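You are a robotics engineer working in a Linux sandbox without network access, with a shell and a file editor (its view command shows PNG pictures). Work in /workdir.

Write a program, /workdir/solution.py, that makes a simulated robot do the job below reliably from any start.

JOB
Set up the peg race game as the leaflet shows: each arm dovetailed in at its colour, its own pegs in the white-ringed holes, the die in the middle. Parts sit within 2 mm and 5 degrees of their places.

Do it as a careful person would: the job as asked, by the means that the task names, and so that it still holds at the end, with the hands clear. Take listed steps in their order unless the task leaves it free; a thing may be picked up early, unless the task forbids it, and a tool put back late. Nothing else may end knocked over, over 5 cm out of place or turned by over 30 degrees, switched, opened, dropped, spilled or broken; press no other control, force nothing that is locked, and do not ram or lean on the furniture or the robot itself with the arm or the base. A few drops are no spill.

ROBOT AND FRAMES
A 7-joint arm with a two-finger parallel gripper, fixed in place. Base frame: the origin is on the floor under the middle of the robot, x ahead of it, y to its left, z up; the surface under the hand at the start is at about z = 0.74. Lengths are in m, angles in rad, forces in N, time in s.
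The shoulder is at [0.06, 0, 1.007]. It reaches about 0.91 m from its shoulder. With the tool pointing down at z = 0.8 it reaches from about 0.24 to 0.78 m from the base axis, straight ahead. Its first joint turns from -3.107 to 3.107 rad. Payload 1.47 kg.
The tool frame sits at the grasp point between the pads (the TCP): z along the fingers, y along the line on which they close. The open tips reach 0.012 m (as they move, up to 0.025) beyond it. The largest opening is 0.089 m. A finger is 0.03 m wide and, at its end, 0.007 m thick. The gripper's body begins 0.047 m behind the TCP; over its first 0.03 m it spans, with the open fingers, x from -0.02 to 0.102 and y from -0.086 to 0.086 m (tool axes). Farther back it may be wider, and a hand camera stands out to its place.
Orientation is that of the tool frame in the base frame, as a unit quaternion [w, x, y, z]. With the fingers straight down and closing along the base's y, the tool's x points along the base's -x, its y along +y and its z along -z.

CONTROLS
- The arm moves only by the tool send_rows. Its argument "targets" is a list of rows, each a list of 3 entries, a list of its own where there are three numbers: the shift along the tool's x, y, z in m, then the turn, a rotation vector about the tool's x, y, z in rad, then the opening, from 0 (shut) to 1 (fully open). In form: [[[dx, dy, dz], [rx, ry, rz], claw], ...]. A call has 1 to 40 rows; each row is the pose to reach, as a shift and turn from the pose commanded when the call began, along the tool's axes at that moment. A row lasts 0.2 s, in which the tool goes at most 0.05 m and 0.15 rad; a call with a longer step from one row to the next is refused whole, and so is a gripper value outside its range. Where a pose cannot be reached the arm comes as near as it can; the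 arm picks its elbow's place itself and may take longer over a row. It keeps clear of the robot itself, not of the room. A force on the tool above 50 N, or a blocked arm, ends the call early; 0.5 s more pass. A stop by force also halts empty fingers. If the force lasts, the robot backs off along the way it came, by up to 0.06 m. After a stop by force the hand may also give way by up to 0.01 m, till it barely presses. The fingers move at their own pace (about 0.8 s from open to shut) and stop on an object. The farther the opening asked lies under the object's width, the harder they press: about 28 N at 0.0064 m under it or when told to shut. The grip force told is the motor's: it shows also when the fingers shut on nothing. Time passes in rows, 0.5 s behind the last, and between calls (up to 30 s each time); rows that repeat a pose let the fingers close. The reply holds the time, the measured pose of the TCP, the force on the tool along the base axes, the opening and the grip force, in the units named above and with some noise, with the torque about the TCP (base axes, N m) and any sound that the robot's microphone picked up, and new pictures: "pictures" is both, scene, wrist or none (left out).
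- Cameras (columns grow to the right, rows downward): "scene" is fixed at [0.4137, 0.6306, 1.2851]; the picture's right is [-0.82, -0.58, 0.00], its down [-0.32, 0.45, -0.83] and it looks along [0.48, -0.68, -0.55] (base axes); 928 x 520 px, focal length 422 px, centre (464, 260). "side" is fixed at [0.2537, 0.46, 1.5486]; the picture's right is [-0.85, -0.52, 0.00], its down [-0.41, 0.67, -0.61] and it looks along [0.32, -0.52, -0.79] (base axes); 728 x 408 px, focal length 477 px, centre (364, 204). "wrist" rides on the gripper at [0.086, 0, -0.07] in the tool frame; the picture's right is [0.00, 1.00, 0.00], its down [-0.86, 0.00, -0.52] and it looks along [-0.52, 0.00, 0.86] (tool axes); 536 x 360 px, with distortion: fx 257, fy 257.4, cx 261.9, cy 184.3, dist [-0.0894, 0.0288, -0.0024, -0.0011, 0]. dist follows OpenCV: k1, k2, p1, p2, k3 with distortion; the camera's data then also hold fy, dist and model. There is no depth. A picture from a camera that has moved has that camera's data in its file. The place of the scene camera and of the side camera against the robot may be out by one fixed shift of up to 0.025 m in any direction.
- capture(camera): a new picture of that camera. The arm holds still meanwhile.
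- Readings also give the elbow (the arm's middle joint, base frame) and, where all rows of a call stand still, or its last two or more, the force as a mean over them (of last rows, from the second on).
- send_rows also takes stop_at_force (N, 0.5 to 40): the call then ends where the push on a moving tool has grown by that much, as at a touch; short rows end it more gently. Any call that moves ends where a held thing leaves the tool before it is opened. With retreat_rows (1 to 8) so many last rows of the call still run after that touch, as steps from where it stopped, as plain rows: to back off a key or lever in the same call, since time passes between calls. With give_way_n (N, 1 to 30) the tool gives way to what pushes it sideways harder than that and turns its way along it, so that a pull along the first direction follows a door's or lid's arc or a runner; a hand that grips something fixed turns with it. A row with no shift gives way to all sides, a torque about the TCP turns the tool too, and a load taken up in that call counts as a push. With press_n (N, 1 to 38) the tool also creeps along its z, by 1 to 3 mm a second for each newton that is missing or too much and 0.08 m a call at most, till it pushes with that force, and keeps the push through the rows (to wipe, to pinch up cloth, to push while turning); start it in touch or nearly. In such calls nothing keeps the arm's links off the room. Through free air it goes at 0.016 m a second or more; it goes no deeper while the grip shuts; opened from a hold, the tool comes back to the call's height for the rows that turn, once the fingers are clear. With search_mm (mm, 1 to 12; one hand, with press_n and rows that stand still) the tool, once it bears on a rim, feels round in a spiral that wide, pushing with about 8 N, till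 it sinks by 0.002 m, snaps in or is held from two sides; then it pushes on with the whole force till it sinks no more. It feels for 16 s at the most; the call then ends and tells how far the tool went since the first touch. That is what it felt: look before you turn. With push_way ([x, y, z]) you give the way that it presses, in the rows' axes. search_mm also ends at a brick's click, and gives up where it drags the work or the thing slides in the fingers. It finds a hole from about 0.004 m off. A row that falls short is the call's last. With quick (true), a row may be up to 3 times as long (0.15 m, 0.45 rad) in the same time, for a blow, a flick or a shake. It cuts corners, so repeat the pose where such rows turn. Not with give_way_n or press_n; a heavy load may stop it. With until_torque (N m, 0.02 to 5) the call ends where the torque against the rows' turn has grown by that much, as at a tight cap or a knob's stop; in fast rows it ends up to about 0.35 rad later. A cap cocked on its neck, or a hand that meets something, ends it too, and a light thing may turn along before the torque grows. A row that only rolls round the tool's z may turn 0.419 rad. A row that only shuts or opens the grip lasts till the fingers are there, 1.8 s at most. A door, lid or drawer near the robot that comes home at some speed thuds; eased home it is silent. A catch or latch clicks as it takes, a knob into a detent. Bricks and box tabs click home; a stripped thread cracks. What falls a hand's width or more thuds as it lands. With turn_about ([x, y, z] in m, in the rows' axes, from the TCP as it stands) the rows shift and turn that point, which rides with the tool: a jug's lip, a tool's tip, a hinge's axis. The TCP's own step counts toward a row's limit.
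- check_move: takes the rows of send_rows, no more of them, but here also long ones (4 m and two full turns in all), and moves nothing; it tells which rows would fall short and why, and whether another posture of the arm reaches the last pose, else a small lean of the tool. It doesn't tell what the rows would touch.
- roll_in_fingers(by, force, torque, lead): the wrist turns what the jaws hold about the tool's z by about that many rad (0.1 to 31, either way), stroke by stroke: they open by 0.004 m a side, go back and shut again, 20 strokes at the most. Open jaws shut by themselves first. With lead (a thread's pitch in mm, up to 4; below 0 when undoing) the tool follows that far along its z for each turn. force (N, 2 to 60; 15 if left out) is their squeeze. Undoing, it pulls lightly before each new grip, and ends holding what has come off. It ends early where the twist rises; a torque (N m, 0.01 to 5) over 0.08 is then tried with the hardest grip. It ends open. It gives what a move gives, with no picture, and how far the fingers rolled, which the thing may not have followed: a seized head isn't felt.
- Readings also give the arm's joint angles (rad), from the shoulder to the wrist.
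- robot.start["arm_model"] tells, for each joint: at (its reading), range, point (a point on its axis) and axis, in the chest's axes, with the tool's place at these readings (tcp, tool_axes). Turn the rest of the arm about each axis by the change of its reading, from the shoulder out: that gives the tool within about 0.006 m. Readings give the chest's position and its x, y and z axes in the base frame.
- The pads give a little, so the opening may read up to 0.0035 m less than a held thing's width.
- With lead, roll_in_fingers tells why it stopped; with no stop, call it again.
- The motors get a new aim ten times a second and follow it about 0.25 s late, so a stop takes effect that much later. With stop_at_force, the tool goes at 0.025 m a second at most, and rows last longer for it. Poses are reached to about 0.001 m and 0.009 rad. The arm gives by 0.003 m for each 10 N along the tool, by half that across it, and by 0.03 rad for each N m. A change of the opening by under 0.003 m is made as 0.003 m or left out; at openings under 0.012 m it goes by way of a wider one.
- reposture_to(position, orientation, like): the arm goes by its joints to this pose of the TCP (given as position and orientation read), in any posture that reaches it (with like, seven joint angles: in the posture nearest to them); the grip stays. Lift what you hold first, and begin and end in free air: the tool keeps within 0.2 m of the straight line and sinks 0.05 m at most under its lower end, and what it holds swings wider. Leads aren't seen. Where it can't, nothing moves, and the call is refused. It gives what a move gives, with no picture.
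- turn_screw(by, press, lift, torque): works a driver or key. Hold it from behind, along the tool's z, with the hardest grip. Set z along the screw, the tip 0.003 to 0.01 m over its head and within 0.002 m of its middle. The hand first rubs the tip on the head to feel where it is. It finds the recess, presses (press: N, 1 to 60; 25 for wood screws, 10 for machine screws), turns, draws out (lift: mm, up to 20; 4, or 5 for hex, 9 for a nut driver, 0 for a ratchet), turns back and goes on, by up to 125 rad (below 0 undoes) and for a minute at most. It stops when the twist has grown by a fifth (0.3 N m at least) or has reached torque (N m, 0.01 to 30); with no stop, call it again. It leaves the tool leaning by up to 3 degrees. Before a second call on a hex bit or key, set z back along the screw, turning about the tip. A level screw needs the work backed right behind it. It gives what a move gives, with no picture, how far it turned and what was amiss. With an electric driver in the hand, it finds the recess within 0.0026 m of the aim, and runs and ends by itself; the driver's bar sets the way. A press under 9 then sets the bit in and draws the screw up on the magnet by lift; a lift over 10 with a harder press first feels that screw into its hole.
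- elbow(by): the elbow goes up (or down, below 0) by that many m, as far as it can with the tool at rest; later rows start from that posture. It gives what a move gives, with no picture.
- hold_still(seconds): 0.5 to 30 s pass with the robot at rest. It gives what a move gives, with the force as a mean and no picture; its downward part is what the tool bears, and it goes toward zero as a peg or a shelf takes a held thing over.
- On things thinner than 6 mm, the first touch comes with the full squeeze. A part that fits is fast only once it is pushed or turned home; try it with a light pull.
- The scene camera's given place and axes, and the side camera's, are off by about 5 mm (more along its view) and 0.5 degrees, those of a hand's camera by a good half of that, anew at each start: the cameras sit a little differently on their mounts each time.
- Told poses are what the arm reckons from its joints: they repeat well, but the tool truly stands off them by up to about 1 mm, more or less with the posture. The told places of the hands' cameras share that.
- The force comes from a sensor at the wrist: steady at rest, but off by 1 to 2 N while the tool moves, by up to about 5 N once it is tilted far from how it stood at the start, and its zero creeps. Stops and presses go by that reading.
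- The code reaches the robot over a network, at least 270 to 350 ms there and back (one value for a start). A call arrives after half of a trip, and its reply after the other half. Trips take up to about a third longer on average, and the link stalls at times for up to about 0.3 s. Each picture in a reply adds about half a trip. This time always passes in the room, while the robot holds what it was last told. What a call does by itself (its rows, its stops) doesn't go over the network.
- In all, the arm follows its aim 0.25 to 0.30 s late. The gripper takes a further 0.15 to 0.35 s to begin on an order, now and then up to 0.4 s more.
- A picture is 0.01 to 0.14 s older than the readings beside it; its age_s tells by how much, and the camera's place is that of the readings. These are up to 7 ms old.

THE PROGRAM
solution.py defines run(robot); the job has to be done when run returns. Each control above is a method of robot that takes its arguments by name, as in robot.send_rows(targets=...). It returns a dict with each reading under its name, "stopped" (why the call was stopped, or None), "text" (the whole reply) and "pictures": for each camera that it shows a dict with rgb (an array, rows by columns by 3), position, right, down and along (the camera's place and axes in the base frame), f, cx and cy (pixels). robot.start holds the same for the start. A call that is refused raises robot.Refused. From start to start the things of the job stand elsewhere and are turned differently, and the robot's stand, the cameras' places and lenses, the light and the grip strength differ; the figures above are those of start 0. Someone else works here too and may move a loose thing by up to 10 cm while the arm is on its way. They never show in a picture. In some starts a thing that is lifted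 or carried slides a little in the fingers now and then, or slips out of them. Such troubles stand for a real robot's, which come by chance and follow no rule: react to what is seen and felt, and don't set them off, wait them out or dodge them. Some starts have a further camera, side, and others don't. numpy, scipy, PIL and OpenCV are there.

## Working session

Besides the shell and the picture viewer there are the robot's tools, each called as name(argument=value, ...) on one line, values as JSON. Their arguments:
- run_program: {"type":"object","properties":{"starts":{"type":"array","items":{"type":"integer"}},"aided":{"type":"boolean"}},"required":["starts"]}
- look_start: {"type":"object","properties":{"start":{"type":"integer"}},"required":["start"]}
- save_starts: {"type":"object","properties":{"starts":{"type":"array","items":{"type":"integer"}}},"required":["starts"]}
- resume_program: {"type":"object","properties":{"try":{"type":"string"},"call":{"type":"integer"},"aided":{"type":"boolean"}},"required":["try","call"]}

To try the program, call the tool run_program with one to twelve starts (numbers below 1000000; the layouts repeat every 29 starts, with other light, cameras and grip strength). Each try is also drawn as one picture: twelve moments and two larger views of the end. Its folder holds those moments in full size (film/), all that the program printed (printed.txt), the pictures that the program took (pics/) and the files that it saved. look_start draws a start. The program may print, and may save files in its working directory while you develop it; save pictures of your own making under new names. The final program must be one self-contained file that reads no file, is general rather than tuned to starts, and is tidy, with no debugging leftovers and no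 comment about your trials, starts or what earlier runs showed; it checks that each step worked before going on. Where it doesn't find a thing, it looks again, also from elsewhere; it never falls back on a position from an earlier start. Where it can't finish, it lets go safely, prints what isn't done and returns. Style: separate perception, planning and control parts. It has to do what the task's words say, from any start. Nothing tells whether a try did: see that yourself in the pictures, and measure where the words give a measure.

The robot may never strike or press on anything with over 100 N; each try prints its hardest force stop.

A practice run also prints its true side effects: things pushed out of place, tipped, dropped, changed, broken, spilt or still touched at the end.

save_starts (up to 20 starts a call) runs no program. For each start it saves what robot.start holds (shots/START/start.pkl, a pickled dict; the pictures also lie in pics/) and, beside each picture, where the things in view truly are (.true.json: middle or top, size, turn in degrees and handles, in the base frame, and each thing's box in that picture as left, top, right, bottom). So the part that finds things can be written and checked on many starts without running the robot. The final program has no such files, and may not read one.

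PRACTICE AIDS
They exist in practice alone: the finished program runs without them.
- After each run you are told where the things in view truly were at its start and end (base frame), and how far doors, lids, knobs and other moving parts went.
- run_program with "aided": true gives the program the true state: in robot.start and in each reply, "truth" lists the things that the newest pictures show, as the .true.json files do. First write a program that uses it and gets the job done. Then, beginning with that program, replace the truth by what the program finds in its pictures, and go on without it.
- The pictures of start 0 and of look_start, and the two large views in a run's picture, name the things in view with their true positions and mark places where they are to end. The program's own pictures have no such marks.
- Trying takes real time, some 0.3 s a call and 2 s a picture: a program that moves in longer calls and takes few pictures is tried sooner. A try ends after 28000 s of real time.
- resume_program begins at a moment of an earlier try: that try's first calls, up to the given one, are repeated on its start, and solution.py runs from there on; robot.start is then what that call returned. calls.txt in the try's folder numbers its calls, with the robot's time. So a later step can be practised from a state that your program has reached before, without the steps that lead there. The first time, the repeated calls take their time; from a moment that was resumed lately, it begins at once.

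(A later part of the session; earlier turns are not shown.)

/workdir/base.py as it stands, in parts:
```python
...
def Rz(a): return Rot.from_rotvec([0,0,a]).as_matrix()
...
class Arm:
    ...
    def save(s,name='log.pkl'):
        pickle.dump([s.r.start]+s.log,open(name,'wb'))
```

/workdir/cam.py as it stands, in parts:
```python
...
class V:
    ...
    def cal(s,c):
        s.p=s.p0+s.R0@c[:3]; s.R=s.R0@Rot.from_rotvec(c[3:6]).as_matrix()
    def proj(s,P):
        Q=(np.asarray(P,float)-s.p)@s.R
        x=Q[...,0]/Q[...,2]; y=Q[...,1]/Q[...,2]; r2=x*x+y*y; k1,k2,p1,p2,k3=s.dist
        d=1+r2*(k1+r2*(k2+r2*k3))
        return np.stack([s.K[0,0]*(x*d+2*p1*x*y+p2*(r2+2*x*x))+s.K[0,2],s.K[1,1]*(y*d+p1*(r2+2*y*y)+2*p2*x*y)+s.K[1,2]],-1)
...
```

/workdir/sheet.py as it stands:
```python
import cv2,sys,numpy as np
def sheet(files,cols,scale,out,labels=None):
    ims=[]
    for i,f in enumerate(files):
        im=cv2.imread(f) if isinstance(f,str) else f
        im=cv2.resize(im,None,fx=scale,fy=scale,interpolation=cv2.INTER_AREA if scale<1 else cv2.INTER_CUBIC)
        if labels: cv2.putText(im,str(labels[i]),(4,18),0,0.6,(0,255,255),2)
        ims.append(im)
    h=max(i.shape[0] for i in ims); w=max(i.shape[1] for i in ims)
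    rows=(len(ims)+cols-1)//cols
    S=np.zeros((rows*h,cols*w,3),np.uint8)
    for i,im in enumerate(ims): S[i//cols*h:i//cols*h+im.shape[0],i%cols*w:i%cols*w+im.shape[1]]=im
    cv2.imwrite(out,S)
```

View /workdir/v/a.png

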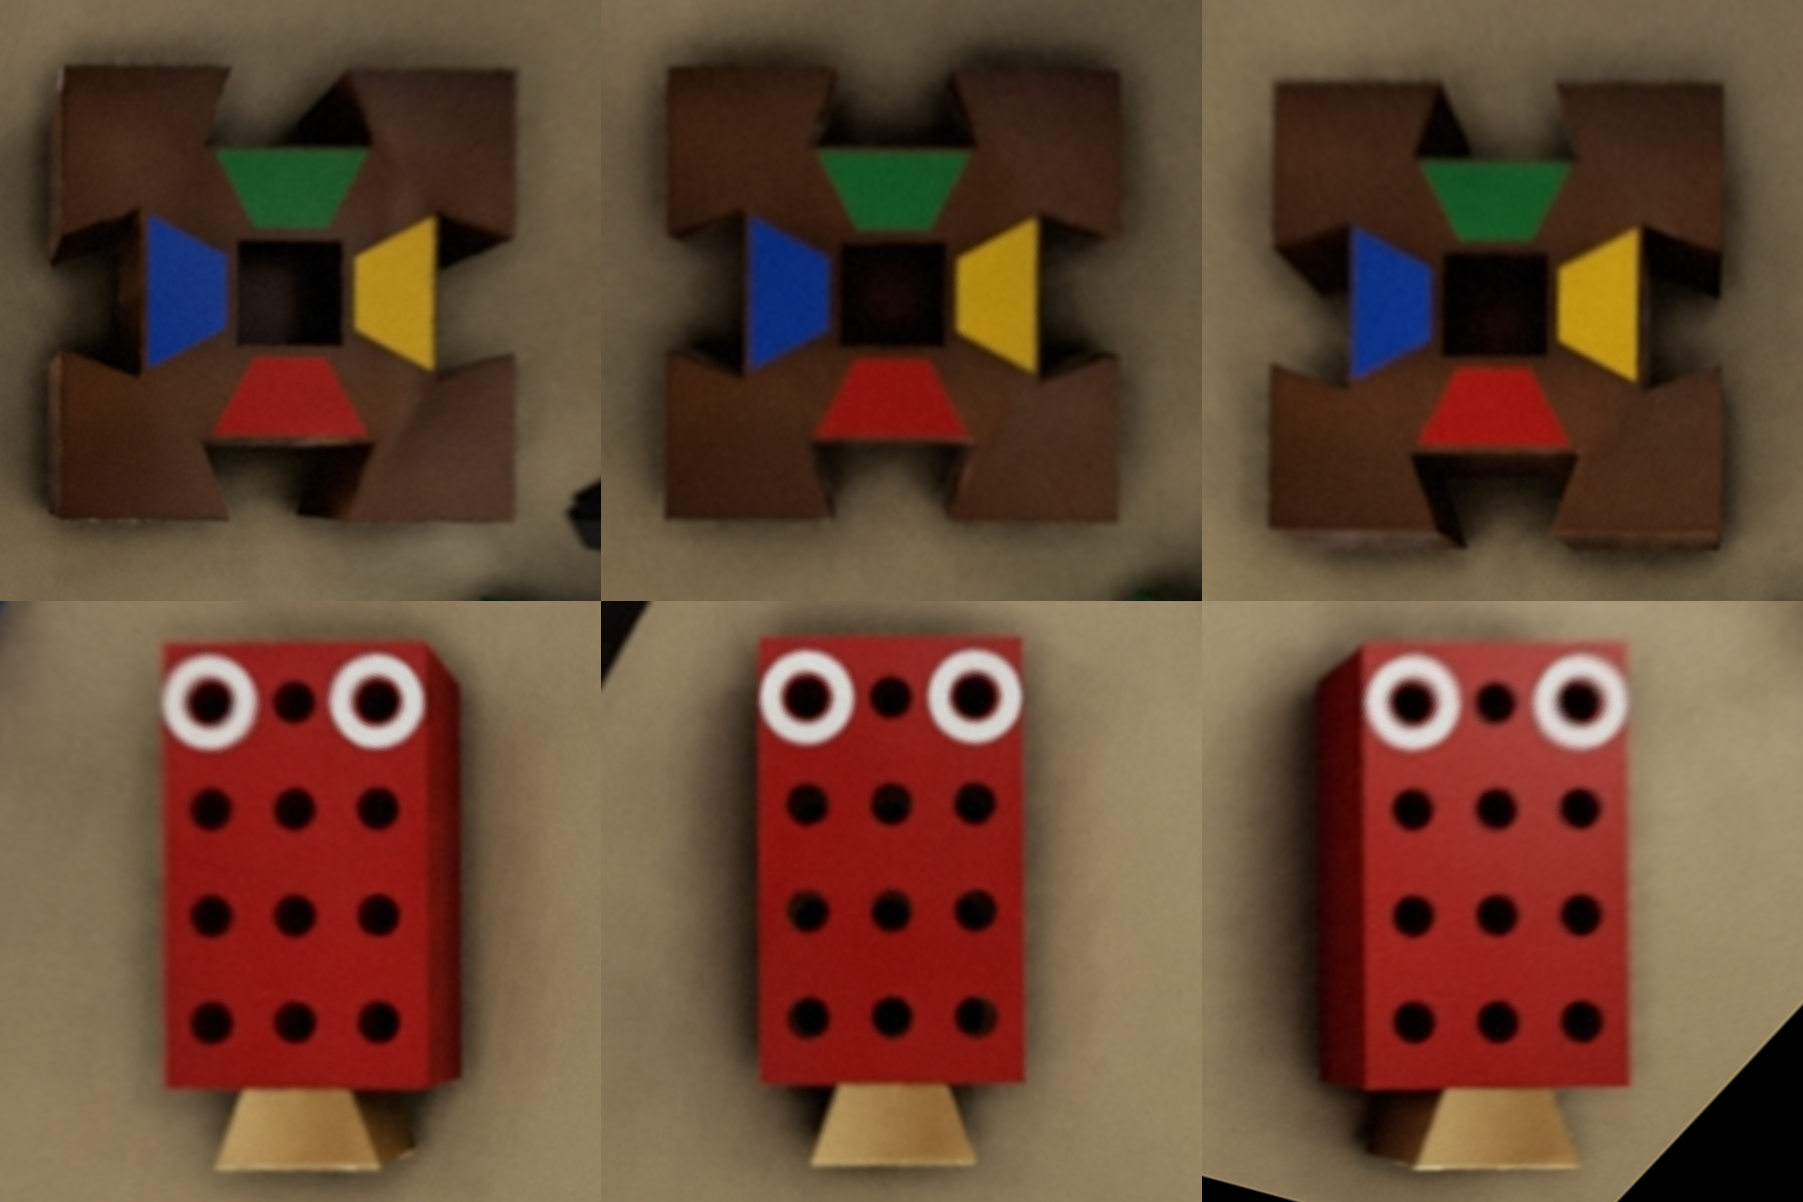

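```bash
cd /workdir; cat > m2.py <<'E'
from cam import *
np.set_printoptions(suppress=True,linewidth=200)
for s in range(0,40):
    r=pickle.load(open(f'shots/{s}/start.pkl','rb')); v=V(r)
    print(s,(v.tR.T@(v.p0-v.tp)*1000).round(1), Rot.from_matrix(v.tR.T@v.R0).as_rotvec().round(4), v.K[0,0],v.K[1,1],v.K[:2,2],v.dist,v.rgb.shape, r['pictures']['scene']['rgb'].shape)
L=pickle.load(open('runs/004_start0/log.pkl','rb'))
for r in L:
    v=V(r); print(v.tp,((v.p0-v.tp-v.tR@[0.0863,0,-0.0704])*1000).round(1))
E
python3 m2.py
```

```text
0 [ 86.7   1.1 -70.1] [-0.4259 -0.4268  1.5273] 257.0 257.4 [261.9 184.3] [-0.0894  0.0288 -0.0024 -0.0011  0.    ] (360, 536, 3) (520, 928, 3)
1 [ 86.5  -1.3 -70.8] [-0.426  -0.4262  1.5272] 257.0 257.4 [261.9 184.3] [-0.0894  0.0288 -0.0024 -0.0011  0.    ] (360, 536, 3) (520, 928, 3)
2 [ 87.3  -0.7 -70.7] [-0.4258 -0.4245  1.5279] 257.0 257.4 [261.9 184.3] [-0.0894  0.0288 -0.0024 -0.0011  0.    ] (360, 536, 3) (520, 928, 3)
3 [ 85.5   0.1 -70.2] [-0.4254 -0.4267  1.5272] 257.0 257.4 [261.9 184.3] [-0.0894  0.0288 -0.0024 -0.0011  0.    ] (360, 536, 3) (520, 928, 3)
4 [ 85.9   0.3 -69.9] [-0.4268 -0.4258  1.5295] 257.0 257.4 [261.9 184.3] [-0.0894  0.0288 -0.0024 -0.0011  0.    ] (360, 536, 3) (520, 928, 3)
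5 [ 85.4   0.5 -70. ] [-0.4257 -0.4255  1.5282] 257.0 257.4 [261.9 184.3] [-0.0894  0.0288 -0.0024 -0.0011  0.    ] (360, 536, 3) (520, 928, 3)
6 [ 85.7   1.4 -70.3] [-0.4248 -0.4261  1.529 ] 257.0 257.4 [261.9 184.3] [-0.0894  0.0288 -0.0024 -0.0011  0.    ] (360, 536, 3) (520, 928, 3)
7 [ 84.1  -0.5 -68.2] [-0.4281 -0.4257  1.5291] 257.0 257.4 [261.9 184.3] [-0.0894  0.0288 -0.0024 -0.0011  0.    ] (360, 536, 3) (520, 928, 3)
8 [ 86.9   0.  -70.1] [-0.4264 -0.4284  1.5295] 257.0 257.4 [261.9 184.3] [-0.0894  0.0288 -0.0024 -0.0011  0.    ] (360, 536, 3) (520, 928, 3)
9 [ 85.   -0.3 -70.3] [-0.4271 -0.4246  1.5306] 257.0 257.4 [261.9 184.3] [-0.0894  0.0288 -0.0024 -0.0011  0.    ] (360, 536, 3) (520, 928, 3)
10 [ 85.2  -0.6 -70.4] [-0.4255 -0.4262  1.5278] 257.0 257.4 [261.9 184.3] [-0.0894  0.0288 -0.0024 -0.0011  0.    ] (360, 536, 3) (520, 928, 3)
11 [ 87.3   0.9 -70.4] [-0.4245 -0.4257  1.5269] 257.0 257.4 [261.9 184.3] [-0.0894  0.0288 -0.0024 -0.0011  0.    ] (360, 536, 3) (520, 928, 3)
12 [ 85.3  -0.7 -70.6] [-0.4246 -0.4239  1.527 ] 257.0 257.4 [261.9 184.3] [-0.0894  0.0288 -0.0024 -0.0011  0.    ] (360, 536, 3) (520, 928, 3)
13 [ 85.4  -0.6 -70. ] [-0.4261 -0.4251  1.5303] 257.0 257.4 [261.9 184.3] [-0.0894  0.0288 -0.0024 -0.0011  0.    ] (360, 536, 3) (520, 928, 3)
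14 [ 87.2   0.5 -70.4] [-0.4246 -0.4253  1.5273] 257.0 257.4 [261.9 184.3] [-0.0894  0.0288 -0.0024 -0.0011  0.    ] (360, 536, 3) (520, 928, 3)
15 [ 87.1  -0.8 -69.4] [-0.4287 -0.4255  1.5273] 257.0 257.4 [261.9 184.3] [-0.0894  0.0288 -0.0024 -0.0011  0.    ] (360, 536, 3) (520, 928, 3)
16 [ 86.9   0.6 -70. ] [-0.4281 -0.425   1.5285] 257.0 257.4 [261.9 184.3] [-0.0894  0.0288 -0.0024 -0.0011  0.    ] (360, 536, 3) (520, 928, 3)
17 [ 86.6   1.1 -70.2] [-0.4255 -0.4256  1.5303] 257.0 257.4 [261.9 184.3] [-0.0894  0.0288 -0.0024 -0.0011  0.    ] (360, 536, 3) (520, 928, 3)
18 [ 87.6   0.1 -70.1] [-0.4291 -0.4261  1.5314] 257.0 257.4 [261.9 184.3] [-0.0894  0.0288 -0.0024 -0.0011  0.    ] (360, 536, 3) (520, 928, 3)
19 [ 86.6   1.1 -70. ] [-0.4254 -0.4265  1.5291] 257.0 257.4 [261.9 184.3] [-0.0894  0.0288 -0.0024 -0.0011  0.    ] (360, 536, 3) (520, 928, 3)
20 [ 87.8   0.1 -70.2] [-0.4269 -0.4273  1.5263] 257.0 257.4 [261.9 184.3] [-0.0894  0.0288 -0.0024 -0.0011  0.    ] (360, 536, 3) (520, 928, 3)
21 [ 86.8   1.2 -70.1] [-0.4262 -0.4256  1.5285] 257.0 257.4 [261.9 184.3] [-0.0894  0.0288 -0.0024 -0.0011  0.    ] (360, 536, 3) (520, 928, 3)
22 [ 85.7   1.4 -70.3] [-0.4246 -0.4253  1.5296] 257.0 257.4 [261.9 184.3] [-0.0894  0.0288 -0.0024 -0.0011  0.    ] (360, 536, 3) (520, 928, 3)
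23 [ 87.1  -0.4 -70. ] [-0.4246 -0.4262  1.5289] 257.0 257.4 [261.9 184.3] [-0.0894  0.0288 -0.0024 -0.0011  0.    ] (360, 536, 3) (520, 928, 3)
24 [ 86.9  -0.6 -70. ] [-0.4267 -0.427   1.5292] 257.0 257.4 [261.9 184.3] [-0.0894  0.0288 -0.0024 -0.0011  0.    ] (360, 536, 3) (520, 928, 3)
25 [ 87.6  -0.6 -70. ] [-0.4261 -0.4253  1.5272] 257.0 257.4 [261.9 184.3] [-0.0894  0.0288 -0.0024 -0.0011  0.    ] (360, 536, 3) (520, 928, 3)
26 [ 86.   1. -70.] [-0.4257 -0.4265  1.5284] 257.0 257.4 [261.9 184.3] [-0.0894  0.0288 -0.0024 -0.0011  0.    ] (360, 536, 3) (520, 928, 3)
27 [ 86.3   1.4 -70.4] [-0.4254 -0.4262  1.5297] 257.0 257.4 [261.9 184.3] [-0.0894  0.0288 -0.0024 -0.0011  0.    ] (360, 536, 3) (520, 928, 3)
28 [ 87.2  -0.  -70.4] [-0.4274 -0.4245  1.5284] 257.0 257.4 [261.9 184.3] [-0.0894  0.0288 -0.0024 -0.0011  0.    ] (360, 536, 3) (520, 928, 3)
29 [ 87.    0.6 -70.5] [-0.425  -0.4265  1.5288] 257.0 257.4 [261.9 184.3] [-0.0894  0.0288 -0.0024 -0.0011  0.    ] (360, 536, 3) (520, 928, 3)
30 [ 84.7   0.  -70.4] [-0.4264 -0.4259  1.5285] 257.0 257.4 [261.9 184.3] [-0.0894  0.0288 -0.0024 -0.0011  0.    ] (360, 536, 3) (520, 928, 3)
31 [ 87.1   0.5 -70.2] [-0.4246 -0.4254  1.529 ] 257.0 257.4 [261.9 184.3] [-0.0894  0.0288 -0.0024 -0.0011  0.    ] (360, 536, 3) (520, 928, 3)
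32 [ 85.2   0.4 -70.3] [-0.4266 -0.4245  1.5309] 257.0 257.4 [261.9 184.3] [-0.0894  0.0288 -0.0024 -0.0011  0.    ] (360, 536, 3) (520, 928, 3)
33 [ 85.7  -1.  -70.3] [-0.4264 -0.4249  1.5279] 257.0 257.4 [261.9 184.3] [-0.0894  0.0288 -0.0024 -0.0011  0.    ] (360, 536, 3) (520, 928, 3)
34 [ 87.4   0.1 -69.9] [-0.4251 -0.4287  1.5264] 257.0 257.4 [261.9 184.3] [-0.0894  0.0288 -0.0024 -0.0011  0.    ] (360, 536, 3) (520, 928, 3)
35 [ 86.2  -1.2 -70.2] [-0.4245 -0.4246  1.5272] 257.0 257.4 [261.9 184.3] [-0.0894  0.0288 -0.0024 -0.0011  0.    ] (360, 536, 3) (520, 928, 3)
36 [ 85.7  -0.5 -70.2] [-0.4253 -0.4272  1.5286] 257.0 257.4 [261.9 184.3] [-0.0894  0.0288 -0.0024 -0.0011  0.    ] (360, 536, 3) (520, 928, 3)
37 [ 85.2   0.8 -70.2] [-0.4273 -0.4244  1.5269] 257.0 257.4 [261.9 184.3] [-0.0894  0.0288 -0.0024 -0.0011  0.    ] (360, 536, 3) (520, 928, 3)
38 [ 85.7   0.8 -70.4] [-0.4271 -0.4239  1.5288] 257.0 257.4 [261.9 184.3] [-0.0894  0.0288 -0.0024 -0.0011  0.    ] (360, 536, 3) (520, 928, 3)
39 [ 85.3   0.8 -70. ] [-0.4257 -0.4249  1.53  ] 257.0 257.4 [261.9 184.3] [-0.0894  0.0288 -0.0024 -0.0011  0.    ] (360, 536, 3) (520, 928, 3)
[ 0.4179 -0.2957  1.0564] [-0.4  1.1 -0.3]
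[ 0.4998 -0.0994  0.9994] [-0.2  1.3 -0.1]
[ 0.58   -0.0497  0.9804] [ 0.1  1.  -0.3]
[ 0.66   -0.1508  0.9299] [-0.1  1.5  0.2]
[ 0.6597 -0.0005  0.9301] [0.1 1.2 0.2]
[ 0.6598 -0.15    0.8603] [0.2 1.2 0. ]
[ 0.6602 -0.0004  0.8601] [ 0.1  1.1 -0.4]
[ 0.5268 -0.0411  0.8406] [-0.4  1.2 -0.2]
[ 0.5399 -0.0411  0.7997] [-0.3  1.2  0. ]
[ 0.5604 -0.0408  0.8301] [-0.6  1.1 -0. ]
[ 0.5267 -0.0412  0.8201] [-0.4  1.1 -0.5]
[0.4148 0.087  0.8204] [-0.2  1.2 -0.1]
[0.4397 0.0875 0.8106] [-0.5  1.5 -0.1]
[0.5293 0.2716 0.8005] [-0.3  1.4  0.1]
[0.5095 0.2706 0.7903] [0.1 1.5 0.1]
[0.4498 0.1999 0.8504] [-0.2  1.6 -0. ]
[0.4498 0.1998 0.8503] [-0.2  1.6 -0. ]
[0.4498 0.1998 0.8503] [-0.2  1.6  0.1]
[0.4498 0.1998 0.8503] [-0.2  1.6  0.1]
```

```bash
cd /workdir; cat > m3.py <<'E'
from cam import *
np.set_printoptions(suppress=True,linewidth=200)
L=pickle.load(open('runs/004_start0/log.pkl','rb'))
vs=[V(r) for r in L]
def samp(v,uv):
    uv=uv.astype(np.float32); 
    from scipy.ndimage import map_coordinates
    return np.stack([map_coordinates(v.f[...,c],[uv[...,1],uv[...,0]],order=3,prefilter=False,mode='nearest') for c in range(3)],-1)
from scipy.ndimage import spline_filter
for v in vs: v.f=np.stack([spline_filter(v.rgb[...,c].astype(float)) for c in range(3)],-1)
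arms=[(0.415,0.087,-76),(0.525,-0.364,123),(0.528,-0.178,-43),(0.433,0.221,-112)]
def holes(g):
    return np.array([[i*g[0],0.040-j*g[1],0] for j in range(4) for i in (-1,0,1)])
def circ(v,c,r,T):
    a=np.arange(24)*np.pi/12; n=np.c_[np.cos(a),np.sin(a),0*a]
    for it in range(4):
        t=np.linspace(-T,T,31); P=c+n[:,None]*(r+t)[None,:,None]
        uv=v.proj(P)
        if uv.min()<1 or uv[...,0].max()>534 or uv[...,1].max()>358 or ((c-v.p)@v.R[:,2])<0.5*np.linalg.norm(c-v.p): return None
        s=samp(v,uv); d=s[:,-4:].mean((0,1))-s[:,:4].mean((0,1))
        if np.linalg.norm(d)<30: return None
        s=s@d/np.linalg.norm(d); g=np.clip(np.gradient(s,axis=1),0,None)**3
        e=(g*t).sum(1)/(g.sum(1)+1e-9)
        A=np.c_[n[:,:2],np.ones(24)]; x=np.linalg.lstsq(A,e,rcond=None)[0]
        c=c+[x[0],x[1],0]; rms=np.std(e-A@x)
    return (c,r+x[2],rms) if rms<0.00015 else None
def run(mode):
    if mode=='tcp':
        for v in vs: v.p0=v.tp+v.tR@[0.0863,0,-0.0703]
    x=np.r_[np.zeros(6),[0.0165,0.021],np.array([[a[0],a[1],np.radians(a[2])] for a in arms]).ravel(),0.758]
    for rep in range(3):
        obs=[]
        for k,v in enumerate(vs):
            v.cal(x[:6])
            for a in range(4):
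                p=x[8+3*a:11+3*a]; H=holes(x[6:8])@Rz(p[2]).T+[p[0],p[1],x[-1]]
                if np.linalg.norm(H[4]-v.p)>0.3: continue
                for h in range(12):
                    o=circ(v,H[h],0.0091 if h in(0,2) else 0.0041,0.002 if h in(0,2) else 0.0025)
                    if o: obs.append((k,a,h,v.proj(o[0]),o[1]))
        K=np.array([o[0] for o in obs]);A=np.array([o[1] for o in obs]);Hh=np.array([o[2] for o in obs]);U=np.array([o[3] for o in obs])
        def res(x):
            W=np.array([holes(x[6:8])@Rz(x[10+3*a]).T+[x[8+3*a],x[9+3*a],x[-1]] for a in range(4)])[A,Hh]
            r=np.zeros_like(U)
            for k in set(K): vs[k].cal(x[:6]); r[K==k]=vs[k].proj(W[K==k])-U[K==k]
            return r.ravel()
        s=least_squares(res,x,loss='soft_l1',f_scale=0.3,x_scale=0.001); x=s.x
    r=res(x).reshape(-1,2)
    print(mode,len(obs),'cal mm/mrad',(x[:6]*1000).round(2),'pitch',x[6:8]*1000,'z',x[-1],'rms',r.std())
    print(x[8:20].reshape(4,3)*[1,1,180/np.pi])
    for k in sorted(set(K)):
        for a in set(A[K==k]):
            m=(K==k)&(A==a); print(k,a,m.sum(),r[m].mean(0).round(2),r[m].std(0).round(2), 'r',np.round([1000*np.mean([o[4] for o,mm in zip(obs,m) if mm and (o[2] in (0,2))==b] or [0]) for b in (0,1)],2))
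    return x
x=run('cam'); np.save('cal4.npy',x)
run('tcp')
E
python3 m3.py
```

```text
cam 191 cal mm/mrad [-0.72 -0.36  2.19 -5.64 -1.7   0.17] pitch [16.52391854 21.03307966] z 0.7583867083258936 rms 0.2538784411511385
[[   0.41503031    0.08816994  -75.77682996]
 [ -71.63368052 -101.5833917  7878.11982253]
 [   0.52733953   -0.17759844  -42.51137683]
 [   0.43240782    0.22189351 -112.06153305]]
7 0 3 [-0.38  0.63] [0.24 0.03] r [4.11 9.16]
7 2 11 [-0.16 -0.03] [0.1  0.11] r [3.91 9.18]
8 2 5 [-0.24  0.63] [0.17 0.26] r [3.99 9.15]
9 0 8 [-0.    0.28] [0.17 0.13] r [4.01 9.22]
9 2 11 [ 0.35 -0.02] [0.1  0.07] r [4.03 9.21]
10 0 2 [-0.23  0.78] [0.17 0.05] r [3.61 0.  ]
11 0 11 [-0.1  -0.06] [0.06 0.12] r [4.03 9.23]
11 3 11 [0.2  0.02] [0.06 0.16] r [3.74 9.36]
12 0 12 [ 0.37 -0.1 ] [0.07 0.07] r [3.98 9.16]
12 3 10 [ 0.8  -0.01] [0.21 0.08] r [4.   9.17]
13 3 6 [0.27 0.34] [0.21 0.15] r [4.15 9.12]
14 3 5 [ 0.01 -0.2 ] [0.19 0.47] r [4.16 9.22]
15 0 12 [-0.11 -0.03] [0.1  0.11] r [3.98 9.24]
15 3 12 [-0.18 -0.02] [0.03 0.12] r [3.97 9.22]
16 0 12 [-0.08 -0.06] [0.1 0.1] r [3.98 9.25]
16 3 12 [-0.06 -0.03] [0.06 0.11] r [3.97 9.21]
17 0 12 [-0.02 -0.08] [0.1 0.1] r [3.98 9.25]
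17 3 12 [-0.1  -0.06] [0.05 0.12] r [3.97 9.23]
18 0 12 [ 0.01 -0.1 ] [0.1 0.1] r [3.98 9.26]
18 3 12 [-0.07 -0.08] [0.05 0.12] r [3.96 9.22]
tcp 191 cal mm/mrad [-0.75 -0.78  2.59 -5.96 -0.74 -0.4 ] pitch [16.51666822 21.02508695] z 0.757910428539092 rms 0.2327463648562655
[[   0.41510264    0.08683292  -75.72285724]
 [ -51.48645479  -70.60260553  774.49620345]
 [   0.52766114   -0.17860037  -42.49093623]
 [   0.43242612    0.22043259 -111.87423708]]
7 0 3 [-0.7   0.49] [0.22 0.03] r [4.11 9.17]
7 2 11 [-0.03 -0.11] [0.08 0.11] r [3.91 9.19]
8 2 5 [-0.25  0.89] [0.17 0.26] r [3.98 9.14]
9 0 8 [-0.53  0.21] [0.16 0.11] r [4.02 9.24]
9 2 11 [ 0.15 -0.01] [0.11 0.07] r [4.02 9.21]
10 0 2 [-0.3   0.32] [0.17 0.05] r [3.62 0.  ]
11 0 11 [-0.11 -0.08] [0.06 0.11] r [4.03 9.23]
11 3 11 [ 0.1  -0.11] [0.05 0.13] r [3.75 9.36]
12 0 12 [ 0.37 -0.12] [0.06 0.09] r [3.98 9.17]
12 3 10 [ 0.35 -0.04] [0.13 0.07] r [4.01 9.19]
13 3 6 [-0.33 -0.01] [0.25 0.08] r [4.14 9.1 ]
14 3 5 [-0.24 -0.08] [0.39 0.41] r [4.14 9.18]
15 0 12 [-0.   -0.06] [0.1  0.09] r [3.98 9.23]
15 3 12 [-0.05  0.05] [0.07 0.1 ] r [3.96 9.22]
16 0 12 [ 0.02 -0.09] [0.1  0.09] r [3.98 9.24]
16 3 12 [0.07 0.03] [0.08 0.09] r [3.97 9.21]
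17 0 12 [ 0.   -0.06] [0.11 0.08] r [3.97 9.24]
17 3 12 [0.05 0.06] [0.08 0.09] r [3.96 9.22]
18 0 12 [ 0.03 -0.08] [0.11 0.08] r [3.98 9.24]
18 3 12 [0.08 0.05] [0.08 0.09] r [3.96 9.21]
```

```bash
cd /workdir; cat > m4.py <<'E'
from cam import *
from scipy.ndimage import spline_filter,map_coordinates
np.set_printoptions(suppress=True,linewidth=200)
L=pickle.load(open('runs/004_start0/log.pkl','rb'))
vs=[V(r) for r in L]; x=np.load('cal4.npy')
for v in vs: v.f=np.stack([spline_filter(v.rgb[...,c].astype(float)) for c in range(3)],-1); v.cal(x[:6])
def samp(v,uv): return np.stack([map_coordinates(v.f[...,c],[uv[...,1],uv[...,0]],order=3,prefilter=False,mode='nearest') for c in range(3)],-1)
def edge(v,pose,a,b,T=1.2):
    a=np.array(a,float);b=np.array(b,float); d=(b-a)/np.linalg.norm(b-a); n=np.array([d[1],-d[0]])
    out=[]
    for lo,hi in((0.15,0.5),(0.5,0.85)):
        t=np.linspace(-T,T,49); P=(a+np.linspace(lo,hi,10)[:,None]*(b-a))[:,None]+t[None,:,None]*n
        W=np.concatenate([P/1000,0*P[...,:1]],-1)@Rz(pose[2]).T+[pose[0],pose[1],x[-1]]
        s=samp(v,v.proj(W)).mean(0); g=np.linalg.norm(np.gradient(s,axis=0),axis=1); k=g.argmax()
        m=np.abs(t-t[k])<0.5; w=g[m]**4
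        out.append((w*t[m]).sum()/w.sum())
    return np.round(out,2)
rot=lambda p,k: (Rz(k*np.pi/2)[:2,:2]@np.array(p))
patch=[(15,28.5),(-15,28.5),(-7.5,12.5),(7.5,12.5)]
for i in (7,8,9,10):
    pose=np.array([0.5262,-0.0400,np.radians(-29)]) if i!=10 else np.array([0.5262,-0.040,np.radians(-29)])
    for it in range(5):
        A=[];B=[]
        for k in range(4):
            for j in range(4):
                a,b=rot(patch[j],k),rot(patch[(j+1)%4],k); d=(b-a)/np.linalg.norm(b-a); n=np.array([d[1],-d[0]])
                for f,e in zip((0.325,0.675),edge(vs[i],pose,a,b,2 if it==0 else 1.2)):
                    p=a+f*(b-a); A.append([n[0],n[1],p[0]*n[1]-p[1]*n[0],j==0,j==2,j%2]);B.append(e)
        s=np.linalg.lstsq(np.array(A,float),np.array(B),rcond=None)[0]
        pose[:2]+=Rz(pose[2])[:2,:2]@s[:2]/1000; pose[2]+=s[2]
    print('view',i,pose*[1,1,57.3],s[3:],np.std(B-np.array(A)@s))
    for name,a,b in [('p out',patch[0],patch[1]),('p side',patch[1],patch[2]),('p in',patch[2],patch[3]),('outer',(45,45),(12,45)),('sockR',(11.7,45),(16.4,29)),('sockL',(-16.4,29),(-11.7,45)),('pocket',(10.3,10.3),(-10.3,10.3))]:
        print('  ',name,[edge(vs[i],pose,rot(a,k),rot(b,k)).tolist() for k in range(4)])
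for i,a in ((11,0),(12,0),(15,0),(15,3)):
    pose=x[8+3*a:11+3*a]
    print('arm view',i)
    for name,a,b in [('far end',(26,52),(-26,52)),('L',(-26,52),(-26,-36)),('R',(26,-36),(26,52)),('shoulderL',(-26,-36),(-11,-36)),('shoulder mid',(-11,-36),(11,-36)),('dL',(-11,-36),(-16,-52)),('dend',(-16,-52),(16,-52)),('dR',(16,-52),(11,-36))]:
        print('  ',name,edge(vs[i],pose,a,b))
ims=[]
from sheet import sheet
for i,(u,w) in ((13,(262,232)),(14,(262,222)),(10,(48,82)),(6,(56,62))):
    ims.append(cv2.resize(vs[i].rgb[w-45:w+45,u-45:u+45,::-1],None,fx=5,fy=5,interpolation=cv2.INTER_CUBIC))
sheet(ims,4,1,'v/a.png')
E
python3 m4.py
```

```text
view 7 [  0.52667573  -0.04002721 -29.34335108] [ 0.03875 -0.055    0.06875] 0.23758535733017175
   p out [[0.25, -0.2], [-0.13, -0.16], [1.0, 0.07], [-0.35, -0.16]]
   p side [[0.08, -0.12], [0.12, -0.17], [0.26, -0.01], [0.28, -0.01]]
   p in [[-0.25, -0.14], [-0.05, -0.0], [0.07, 0.0], [-0.0, -0.06]]
   outer [[-0.61, -0.34], [-0.83, -0.84], [-0.14, 0.02], [-0.46, -0.3]]
   sockR [[0.69, 0.21], [0.35, -0.15], [0.23, -0.64], [0.69, -0.74]]
   sockL [[-0.99, -0.09], [-0.29, 0.14], [0.08, 0.53], [0.71, 0.95]]
   pocket [[-0.24, -0.19], [0.21, 0.3], [0.06, -0.09], [-0.44, -0.29]]
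view 8 [  0.52614575  -0.03966718 -29.47322748] [-0.07125 -0.1375   0.07125] 0.2622513532643607
   p out [[0.2, -0.24], [-0.35, -0.35], [-0.3, 1.07], [-0.4, -0.19]]
   p side [[0.27, -0.05], [0.19, -0.19], [0.29, -0.06], [0.25, -0.05]]
   p in [[-0.21, -0.26], [-0.06, -0.16], [-0.13, -0.03], [-0.12, -0.13]]
   outer [[-0.55, -0.64], [0.22, 0.27], [-0.4, -0.15], [-0.46, -0.45]]
   sockR [[0.66, 0.27], [0.43, 0.26], [-0.14, -0.58], [0.87, 1.0]]
   sockL [[-0.41, -0.25], [-0.43, 0.03], [0.11, 0.26], [0.7, 0.7]]
   pocket [[-0.14, -0.11], [0.14, 0.16], [0.09, 0.01], [-0.23, -0.19]]
view 9 [  0.5266155   -0.04010799 -29.42602291] [ 0.18375 -0.02     0.1225 ] 0.13348861232059922
   p out [[0.41, 0.29], [0.05, 0.19], [0.33, 0.41], [-0.02, -0.12]]
   p side [[0.2, -0.01], [0.28, 0.08], [0.14, 0.0], [0.34, -0.04]]
   p in [[-0.06, -0.05], [0.08, 0.06], [-0.0, -0.06], [-0.06, -0.06]]
   outer [[0.22, -0.89], [-0.2, -0.45], [-0.3, -0.28], [0.07, -0.12]]
   sockR [[0.24, -0.32], [0.12, -0.25], [-0.01, -0.24], [0.0, -0.6]]
   sockL [[-0.39, -0.06], [-0.4, -0.12], [0.54, 0.5], [0.49, 0.45]]
   pocket [[-0.12, -0.26], [0.03, -0.04], [-0.17, -0.11], [-0.17, -0.03]]
view 10 [  0.52618588  -0.04077039 -29.45180376] [-0.0075    0.0025    0.113125] 0.28887415925135623
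   p out [[-0.41, 0.09], [-0.0, -0.51], [0.73, 0.78], [-0.4, -0.35]]
   p side [[0.18, -0.18], [0.33, -0.17], [0.33, 0.06], [0.34, 0.07]]
   p in [[-0.13, -0.29], [0.08, 0.08], [0.12, 0.14], [-0.01, 0.01]]
   outer [[-0.74, -0.66], [-0.86, -0.84], [-0.45, -0.46], [-0.17, -0.36]]
   sockR [[0.53, 1.05], [0.96, 0.46], [0.54, 0.12], [0.0, -0.34]]
   sockL [[0.27, 0.72], [-0.05, 0.18], [-0.25, 0.21], [0.79, 0.86]]
   pocket [[-0.15, -0.12], [-0.16, -0.1], [-0.15, -0.17], [-0.0, 0.01]]
arm view 11
   far end [-0.24 -0.37]
   L [ 0.13 -0.25]
   R [ 0.08 -0.15]
   shoulderL [0.01 0.2 ]
   shoulder mid [0.35 0.29]
   dL [-0.34 -0.19]
   dend [0.17 0.22]
   dR [0.45 0.07]
arm view 12
   far end [0.01 0.07]
   L [-0.07 -0.02]
   R [0.02 0.41]
   shoulderL [0.33 0.41]
   shoulder mid [0.14 0.26]
   dL [-0.25 -0.07]
   dend [0.11 0.16]
   dR [0.42 0.28]
arm view 15
   far end [-0.1   0.09]
   L [0.29 0.45]
   R [-0.25  0.01]
   shoulderL [0.3  0.29]
   shoulder mid [0.19 0.29]
   dL [0.1  0.42]
   dend [0.07 0.12]
   dR [-0.3  -0.64]
arm view 15
   far end [-0.   -0.18]
   L [0.07 0.27]
   R [1.01 1.01]
   shoulderL [1.05 0.29]
   shoulder mid [0.2 0.1]
   dL [-0.12  0.07]
   dend [0.59 0.63]
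   dR [ 0.28 -0.12]
```

View /workdir/v/a.png

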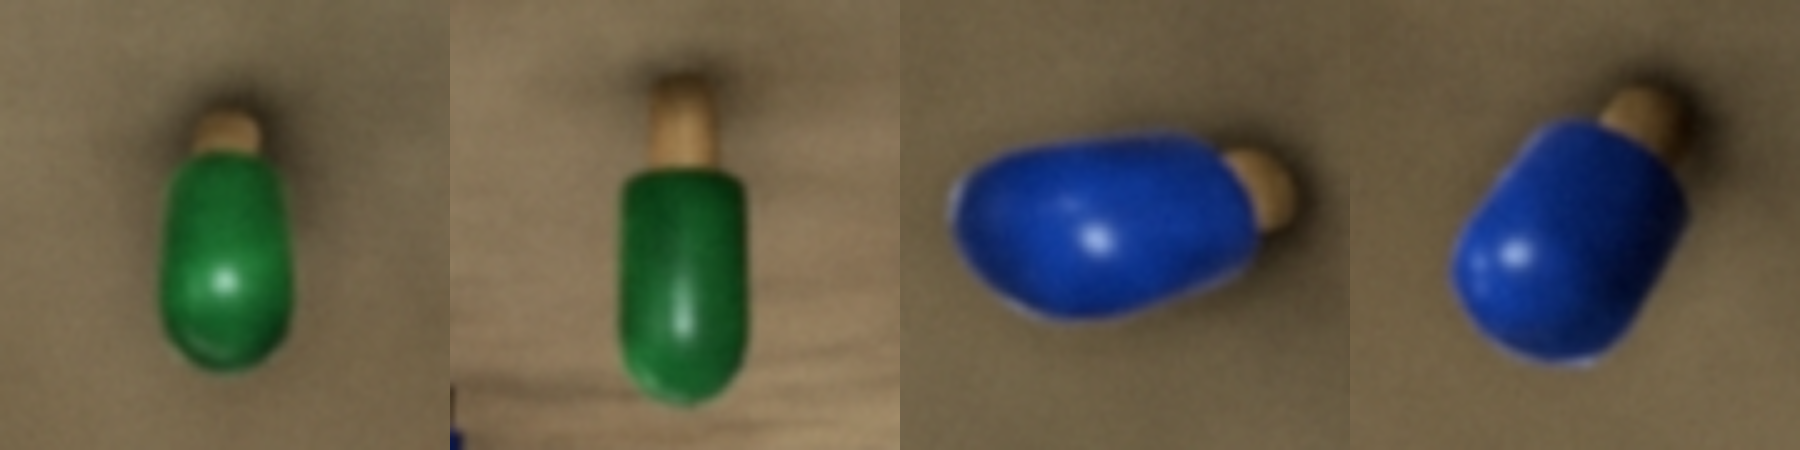

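```bash
cd /workdir; cat > base2.py <<'E'
def hand(side,lean=0.0):
    return Rz(side)@Rot.from_rotvec([0,-lean,0]).as_matrix()@np.diag([1.,-1,-1])
class Arm2(Arm):
    def __init__(s,robot):
        super().__init__(robot)
        az=np.arctan2(s.p[1],s.p[0]); side=np.arctan2(s.R[1,0],s.R[0,0]); want=az-robot.start['joint angles'][6]
        s.side=want+(side-want+np.pi)%(2*np.pi)-np.pi; s.lean=0.
    def to(s,p,side=None,lean=None,g=None,step=0.04,hold=1,**kw):
        side=s.side if side is None else side; lean=s.lean if lean is None else lean; g=s.g if g is None else g
        p=np.array(p,float)
        n=max(1,int(np.ceil(max(np.linalg.norm(p-s.p)/step,np.hypot(side-s.side,lean-s.lean)/0.14))))
        rows=[]
        for k in range(1,n+1+hold):
            f=min(1,k/n); R=hand(s.side+f*(side-s.side),s.lean+f*(lean-s.lean))
            rows.append([(s.R.T@(p-s.p)*f).tolist(),Rot.from_matrix(s.R.T@R).as_rotvec().tolist(),g])
        if abs(side-s.side)>2.5:
            s.to((s.p+p)/2,(side+s.side)/2,(lean+s.lean)/2,g,step,0); return s.to(p,side,lean,g,step,hold,**kw)
        r=s.r.send_rows(targets=rows,**kw); s.last=r; s.g=g
        if r['stopped']: print('STOPPED',r['text']); s.p=np.array(r['position'])
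        else: s.p=p
        s.side=side; s.lean=lean; s.R=hand(side,lean)
        if r.get('pictures'): s.log.append(r)
        return r
E
cat > exp2.py <<'E'
def run(robot):
    a=Arm2(robot)
    T=[t for t in robot.start['truth'] if t['name'].startswith('game')]
    az=[np.arctan2(t['centre'][1],t['centre'][0]) for t in T]
    lo,hi=min(az)-0.05,max(az)+0.1
    A=np.linspace(lo,hi,int(np.ceil((hi-lo)/0.4))+1)
    az0=np.arctan2(a.p[1],a.p[0])
    if abs(az0-hi)<abs(az0-lo): A=A[::-1]
    for x in A:
        r=a.to([0.52*np.cos(x),0.52*np.sin(x),1.02],x,0.55,pictures='wrist')
        print(round(x,2),r['joint angles'],r['elbow'],r['position'])
    if abs((lo+hi)/2)<0.3:
        for p,l in (([0.55,0.0,1.0],1.5),([0.55,0.0,1.25],1.5),([0.55,0.3,1.1],1.8)):
            r=a.to(p,0,l,pictures='wrist'); print(r['joint angles'],r['elbow'],r['position'])
    a.save()
E
cat base.py base2.py exp2.py > solution.py
```

```text
(no output)
```

run_program(starts=[0,1,3], aided=true)

```text
start 0: the program ran to its end; ended at 23 s after 8 calls; force stops 0; side effects: none; picture: runs/005_start0/film.png
truly, at the start (base frame, m): game hub middle [0.527, -0.041, 0.749], turned -29.0 degrees; game arm middle [0.415, 0.087, 0.749], turned -76.0 degrees; game arm middle [0.525, -0.364, 0.749], turned 123.0 degrees; game arm middle [0.528, -0.178, 0.749], turned -43.0 degrees; game arm middle [0.433, 0.221, 0.749], turned -112.0 degrees; game peg middle [0.543, 0.271, 0.759], turned 71.0 degrees; game peg middle [0.626, 0.319, 0.759], turned 120.0 degrees; game peg middle [0.65, 0.116, 0.764], turned -112.0 degrees; game peg middle [0.774, 0.203, 0.759], turned -136.0 degrees; game peg middle [0.657, -0.212, 0.759], turned -166.0 degrees; game peg middle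 [0.631, -0.107, 0.759], turned 139.0 degrees; game peg middle [0.632, -0.344, 0.764], turned -94.0 degrees; game peg middle [0.629, -0.38, 0.764], turned -94.0 degrees; game die middle [0.642, -0.455, 0.749], turned 57.0 degrees; peg block middle [0.633, -0.326, 0.749], turned -94.0 degrees
truly, at the end (base frame, m): game hub middle [0.527, -0.041, 0.749], turned -29.0 degrees; game arm middle [0.415, 0.087, 0.749], turned -76.0 degrees; game arm middle [0.525, -0.364, 0.749], turned 123.0 degrees; game arm middle [0.528, -0.178, 0.749], turned -43.0 degrees; game arm middle [0.433, 0.221, 0.749], turned -112.0 degrees; game peg middle [0.543, 0.271, 0.759], turned 71.0 degrees; game peg middle [0.626, 0.319, 0.759], turned 120.0 degrees; game peg middle [0.65, 0.116, 0.764], turned -112.0 degrees; game peg middle [0.774, 0.203, 0.759], turned -136.0 degrees; game peg middle [0.657, -0.212, 0.759], turned -166.0 degrees; game peg middle [0.631, -0.107, 0.759], turned 139.0 degrees; game peg middle [0.632, -0.344, 0.764], turned -94.0 degrees; game peg middle [0.629, -0.38, 0.764], turned -94.0 degrees; game die middle [0.642, -0.455, 0.749], turned 57.0 degrees; peg block middle [0.656, 0.132, 0.749], turned -112.0 degrees; small succulent pot middle [0.926, 0.224, 1.272], turned 11.0 degrees
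-0.67 [-0.417, -0.377, -0.33, 2.466, -0.159, 0.485, 0.031] [-0.0031, 0.009, 1.2981] [0.4085, -0.3212, 1.0195]
-0.36 [-0.225, -0.401, -0.176, 2.496, -0.103, 0.496, 0.028] [-0.0071, 0.0059, 1.2969] [0.4868, -0.1813, 1.0204]
-0.05 [-0.016, -0.412, -0.038, 2.51, -0.023, 0.494, 0.009] [-0.009, -0.0007, 1.2971] [0.5188, -0.0247, 1.0199]
0.26 [0.183, -0.405, 0.117, 2.503, 0.042, 0.492, 0.012] [-0.0071, -0.006, 1.297] [0.5018, 0.1351, 1.02]
0.57 [0.386, -0.382, 0.258, 2.475, 0.11, 0.492, -0.002] [-0.003, -0.0109, 1.298] [0.437, 0.2813, 1.02]
[0.138, 0.271, -0.147, 2.78, -0.005, -1.403, 0.038] [0.1882, 0.0099, 1.276] [0.5489, -0.0003, 0.9996]
[0.077, -0.52, -0.026, 2.585, 0.138, -0.424, -0.136] [-0.0401, -0.009, 1.287] [0.5497, -0.0001, 1.2506]
[0.384, 0.602, 0.602, 2.086, 0.71, -1.651, -0.614] [0.236, 0.103, 1.224] [0.5499, 0.3, 1.0999]

start 1: the program ran to its end; ended at 22 s after 8 calls; force stops 0; side effects: none; picture: runs/005_start1/film.png
truly, at the start (base frame, m): game hub middle [0.558, 0.155, 0.749], turned -107.0 degrees; game arm middle [0.415, 0.184, 0.749], turned -93.0 degrees; game arm middle [0.502, -0.239, 0.749], turned 165.0 degrees; game arm middle [0.596, 0.013, 0.749], turned 68.0 degrees; game arm middle [0.508, 0.446, 0.749], turned -179.0 degrees; game peg middle [0.632, 0.507, 0.759], turned -83.0 degrees; game peg middle [0.617, 0.466, 0.759], turned -41.0 degrees; game peg middle [0.668, 0.236, 0.759], turned 149.0 degrees; game peg middle [0.86, 0.228, 0.759], turned 133.0 degrees; game peg middle [0.567, -0.183, 0.759], turned 16.0 degrees; game peg middle [0.564, -0.132, 0.747], turned 89.0 degrees; game peg middle [0.73, -0.095, 0.759], turned -21.0 degrees; game peg middle [0.564, -0.239, 0.759], turned -5.0 degrees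; game die middle [0.591, -0.368, 0.749], turned -134.0 degrees; peg block middle [0.645, 0.36, 0.749], turned -90.0 degrees
truly, at the end (base frame, m): game hub middle [0.558, 0.155, 0.749], turned -107.0 degrees; game arm middle [0.415, 0.184, 0.749], turned -93.0 degrees; game arm middle [0.502, -0.239, 0.749], turned 165.0 degrees; game arm middle [0.596, 0.013, 0.749], turned 68.0 degrees; game arm middle [0.508, 0.446, 0.749], turned -179.0 degrees; game peg middle [0.632, 0.507, 0.759], turned -83.0 degrees; game peg middle [0.617, 0.466, 0.759], turned -41.0 degrees; game peg middle [0.668, 0.236, 0.759], turned 149.0 degrees; game peg middle [0.86, 0.228, 0.759], turned 133.0 degrees; game peg middle [0.567, -0.183, 0.759], turned 16.0 degrees; game peg middle [0.564, -0.132, 0.747], turned 89.0 degrees; game peg middle [0.73, -0.095, 0.759], turned -21.0 degrees; game peg middle [0.564, -0.239, 0.759], turned -5.0 degrees; game die middle [0.591, -0.368, 0.749], turned -134.0 degrees; peg block middle [0.645, 0.36, 0.749], turned -90.0 degrees; small succulent pot middle [0.926, 0.374, 1.272], turned 11.0 degrees
0.82 [0.749, -0.337, 0.171, 2.445, 0.002, 0.48, 0.101] [0.0189, -0.026, 1.3011] [0.3546, 0.3804, 1.02]
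0.46 [0.555, -0.382, -0.028, 2.485, -0.098, 0.49, 0.138] [0.0091, -0.033, 1.298] [0.4658, 0.232, 1.0203]
0.11 [0.307, -0.415, -0.182, 2.506, -0.169, 0.494, 0.138] [-0.005, -0.0312, 1.2958] [0.5175, 0.0553, 1.0202]
-0.25 [0.054, -0.422, -0.333, 2.498, -0.243, 0.501, 0.141] [-0.0141, -0.0209, 1.295] [0.5041, -0.129, 1.0201]
-0.61 [-0.148, -0.417, -0.525, 2.459, -0.33, 0.517, 0.154] [-0.0199, -0.0149, 1.293] [0.4271, -0.2969, 1.0203]
[-0.501, 0.309, 0.525, 2.775, 0.014, -1.401, -0.154] [0.1888, -0.04, 1.272] [0.5506, 0.0001, 0.9996]
[-0.333, -0.52, 0.138, 2.553, -0.511, -0.459, 0.518] [-0.0318, 0.0398, 1.287] [0.5503, -0.0003, 1.2503]
[-1.136, -1.309, 1.742, 2.321, 0.983, -0.597, 0.497] [-0.013, 0.281, 1.0742] [0.55, 0.2997, 1.0995]

start 3: the program ran to its end; ended at 16 s after 6 calls; force stops 0; side effects: none; picture: runs/005_start3/film.png
truly, at the start (base frame, m): game hub middle [0.441, -0.341, 0.749], turned -96.0 degrees; game arm middle [0.501, -0.193, 0.749], turned -171.0 degrees; game arm middle [0.16, -0.461, 0.749], turned -11.0 degrees; game arm middle [0.244, -0.367, 0.749], turned -151.0 degrees; game arm middle [0.631, -0.059, 0.749], turned -101.0 degrees; game peg middle [0.876, -0.233, 0.759], turned 24.0 degrees; game peg middle [0.824, -0.231, 0.759], turned -80.0 degrees; game peg middle [0.633, -0.284, 0.759], turned 93.0 degrees; game peg middle [0.674, -0.25, 0.759], turned -45.0 degrees; game peg middle [0.363, -0.449, 0.759], turned -90.0 degrees; game peg middle [0.291, -0.577, 0.759], turned 120.0 degrees; game peg middle [0.432, -0.632, 0.759], turned -175.0 degrees; game peg middle [0.325, -0.635, 0.759], turned -34.0 degrees; game die middle [0.265, -0.62, 0.749], turned 12.0 degrees
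truly, at the end (base frame, m): game hub middle [0.441, -0.341, 0.749], turned -96.0 degrees; game arm middle [0.501, -0.193, 0.749], turned -171.0 degrees; game arm middle [0.16, -0.461, 0.749], turned -11.0 degrees; game arm middle [0.244, -0.367, 0.749], turned -151.0 degrees; game arm middle [0.631, -0.059, 0.749], turned -101.0 degrees; game peg middle [0.876, -0.233, 0.759], turned 24.0 degrees; game peg middle [0.824, -0.231, 0.759], turned -80.0 degrees; game peg middle [0.633, -0.284, 0.759], turned 93.0 degrees; game peg middle [0.674, -0.25, 0.759], turned -45.0 degrees; game peg middle [0.363, -0.449, 0.759], turned -90.0 degrees; game peg middle [0.291, -0.577, 0.759], turned 120.0 degrees; game peg middle [0.432, -0.632, 0.759], turned -175.0 degrees; game peg middle [0.325, -0.635, 0.759], turned -34.0 degrees; game die middle [0.265, -0.62, 0.749], turned 12.0 degrees; peg block middle [0.4, -0.583, 0.749], turned -135.0 degrees
0.01 [0.176, -0.414, -0.166, 2.51, -0.141, 0.494, 0.106] [-0.0081, -0.0211, 1.296] [0.5201, 0.0037, 1.0195]
-0.32 [-0.047, -0.421, -0.309, 2.499, -0.209, 0.497, 0.103] [-0.0141, -0.0129, 1.295] [0.4934, -0.162, 1.0206]
-0.64 [-0.253, -0.403, -0.463, 2.464, -0.258, 0.497, 0.094] [-0.015, -0.005, 1.2949] [0.4166, -0.3108, 1.0206]
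-0.96 [-0.445, -0.372, -0.614, 2.41, -0.295, 0.503, 0.093] [-0.0129, 0.001, 1.296] [0.2966, -0.4274, 1.02]
-1.29 [-0.597, -0.344, -0.792, 2.351, -0.34, 0.506, 0.112] [-0.0141, 0.0049, 1.295] [0.1453, -0.4993, 1.0201]
```

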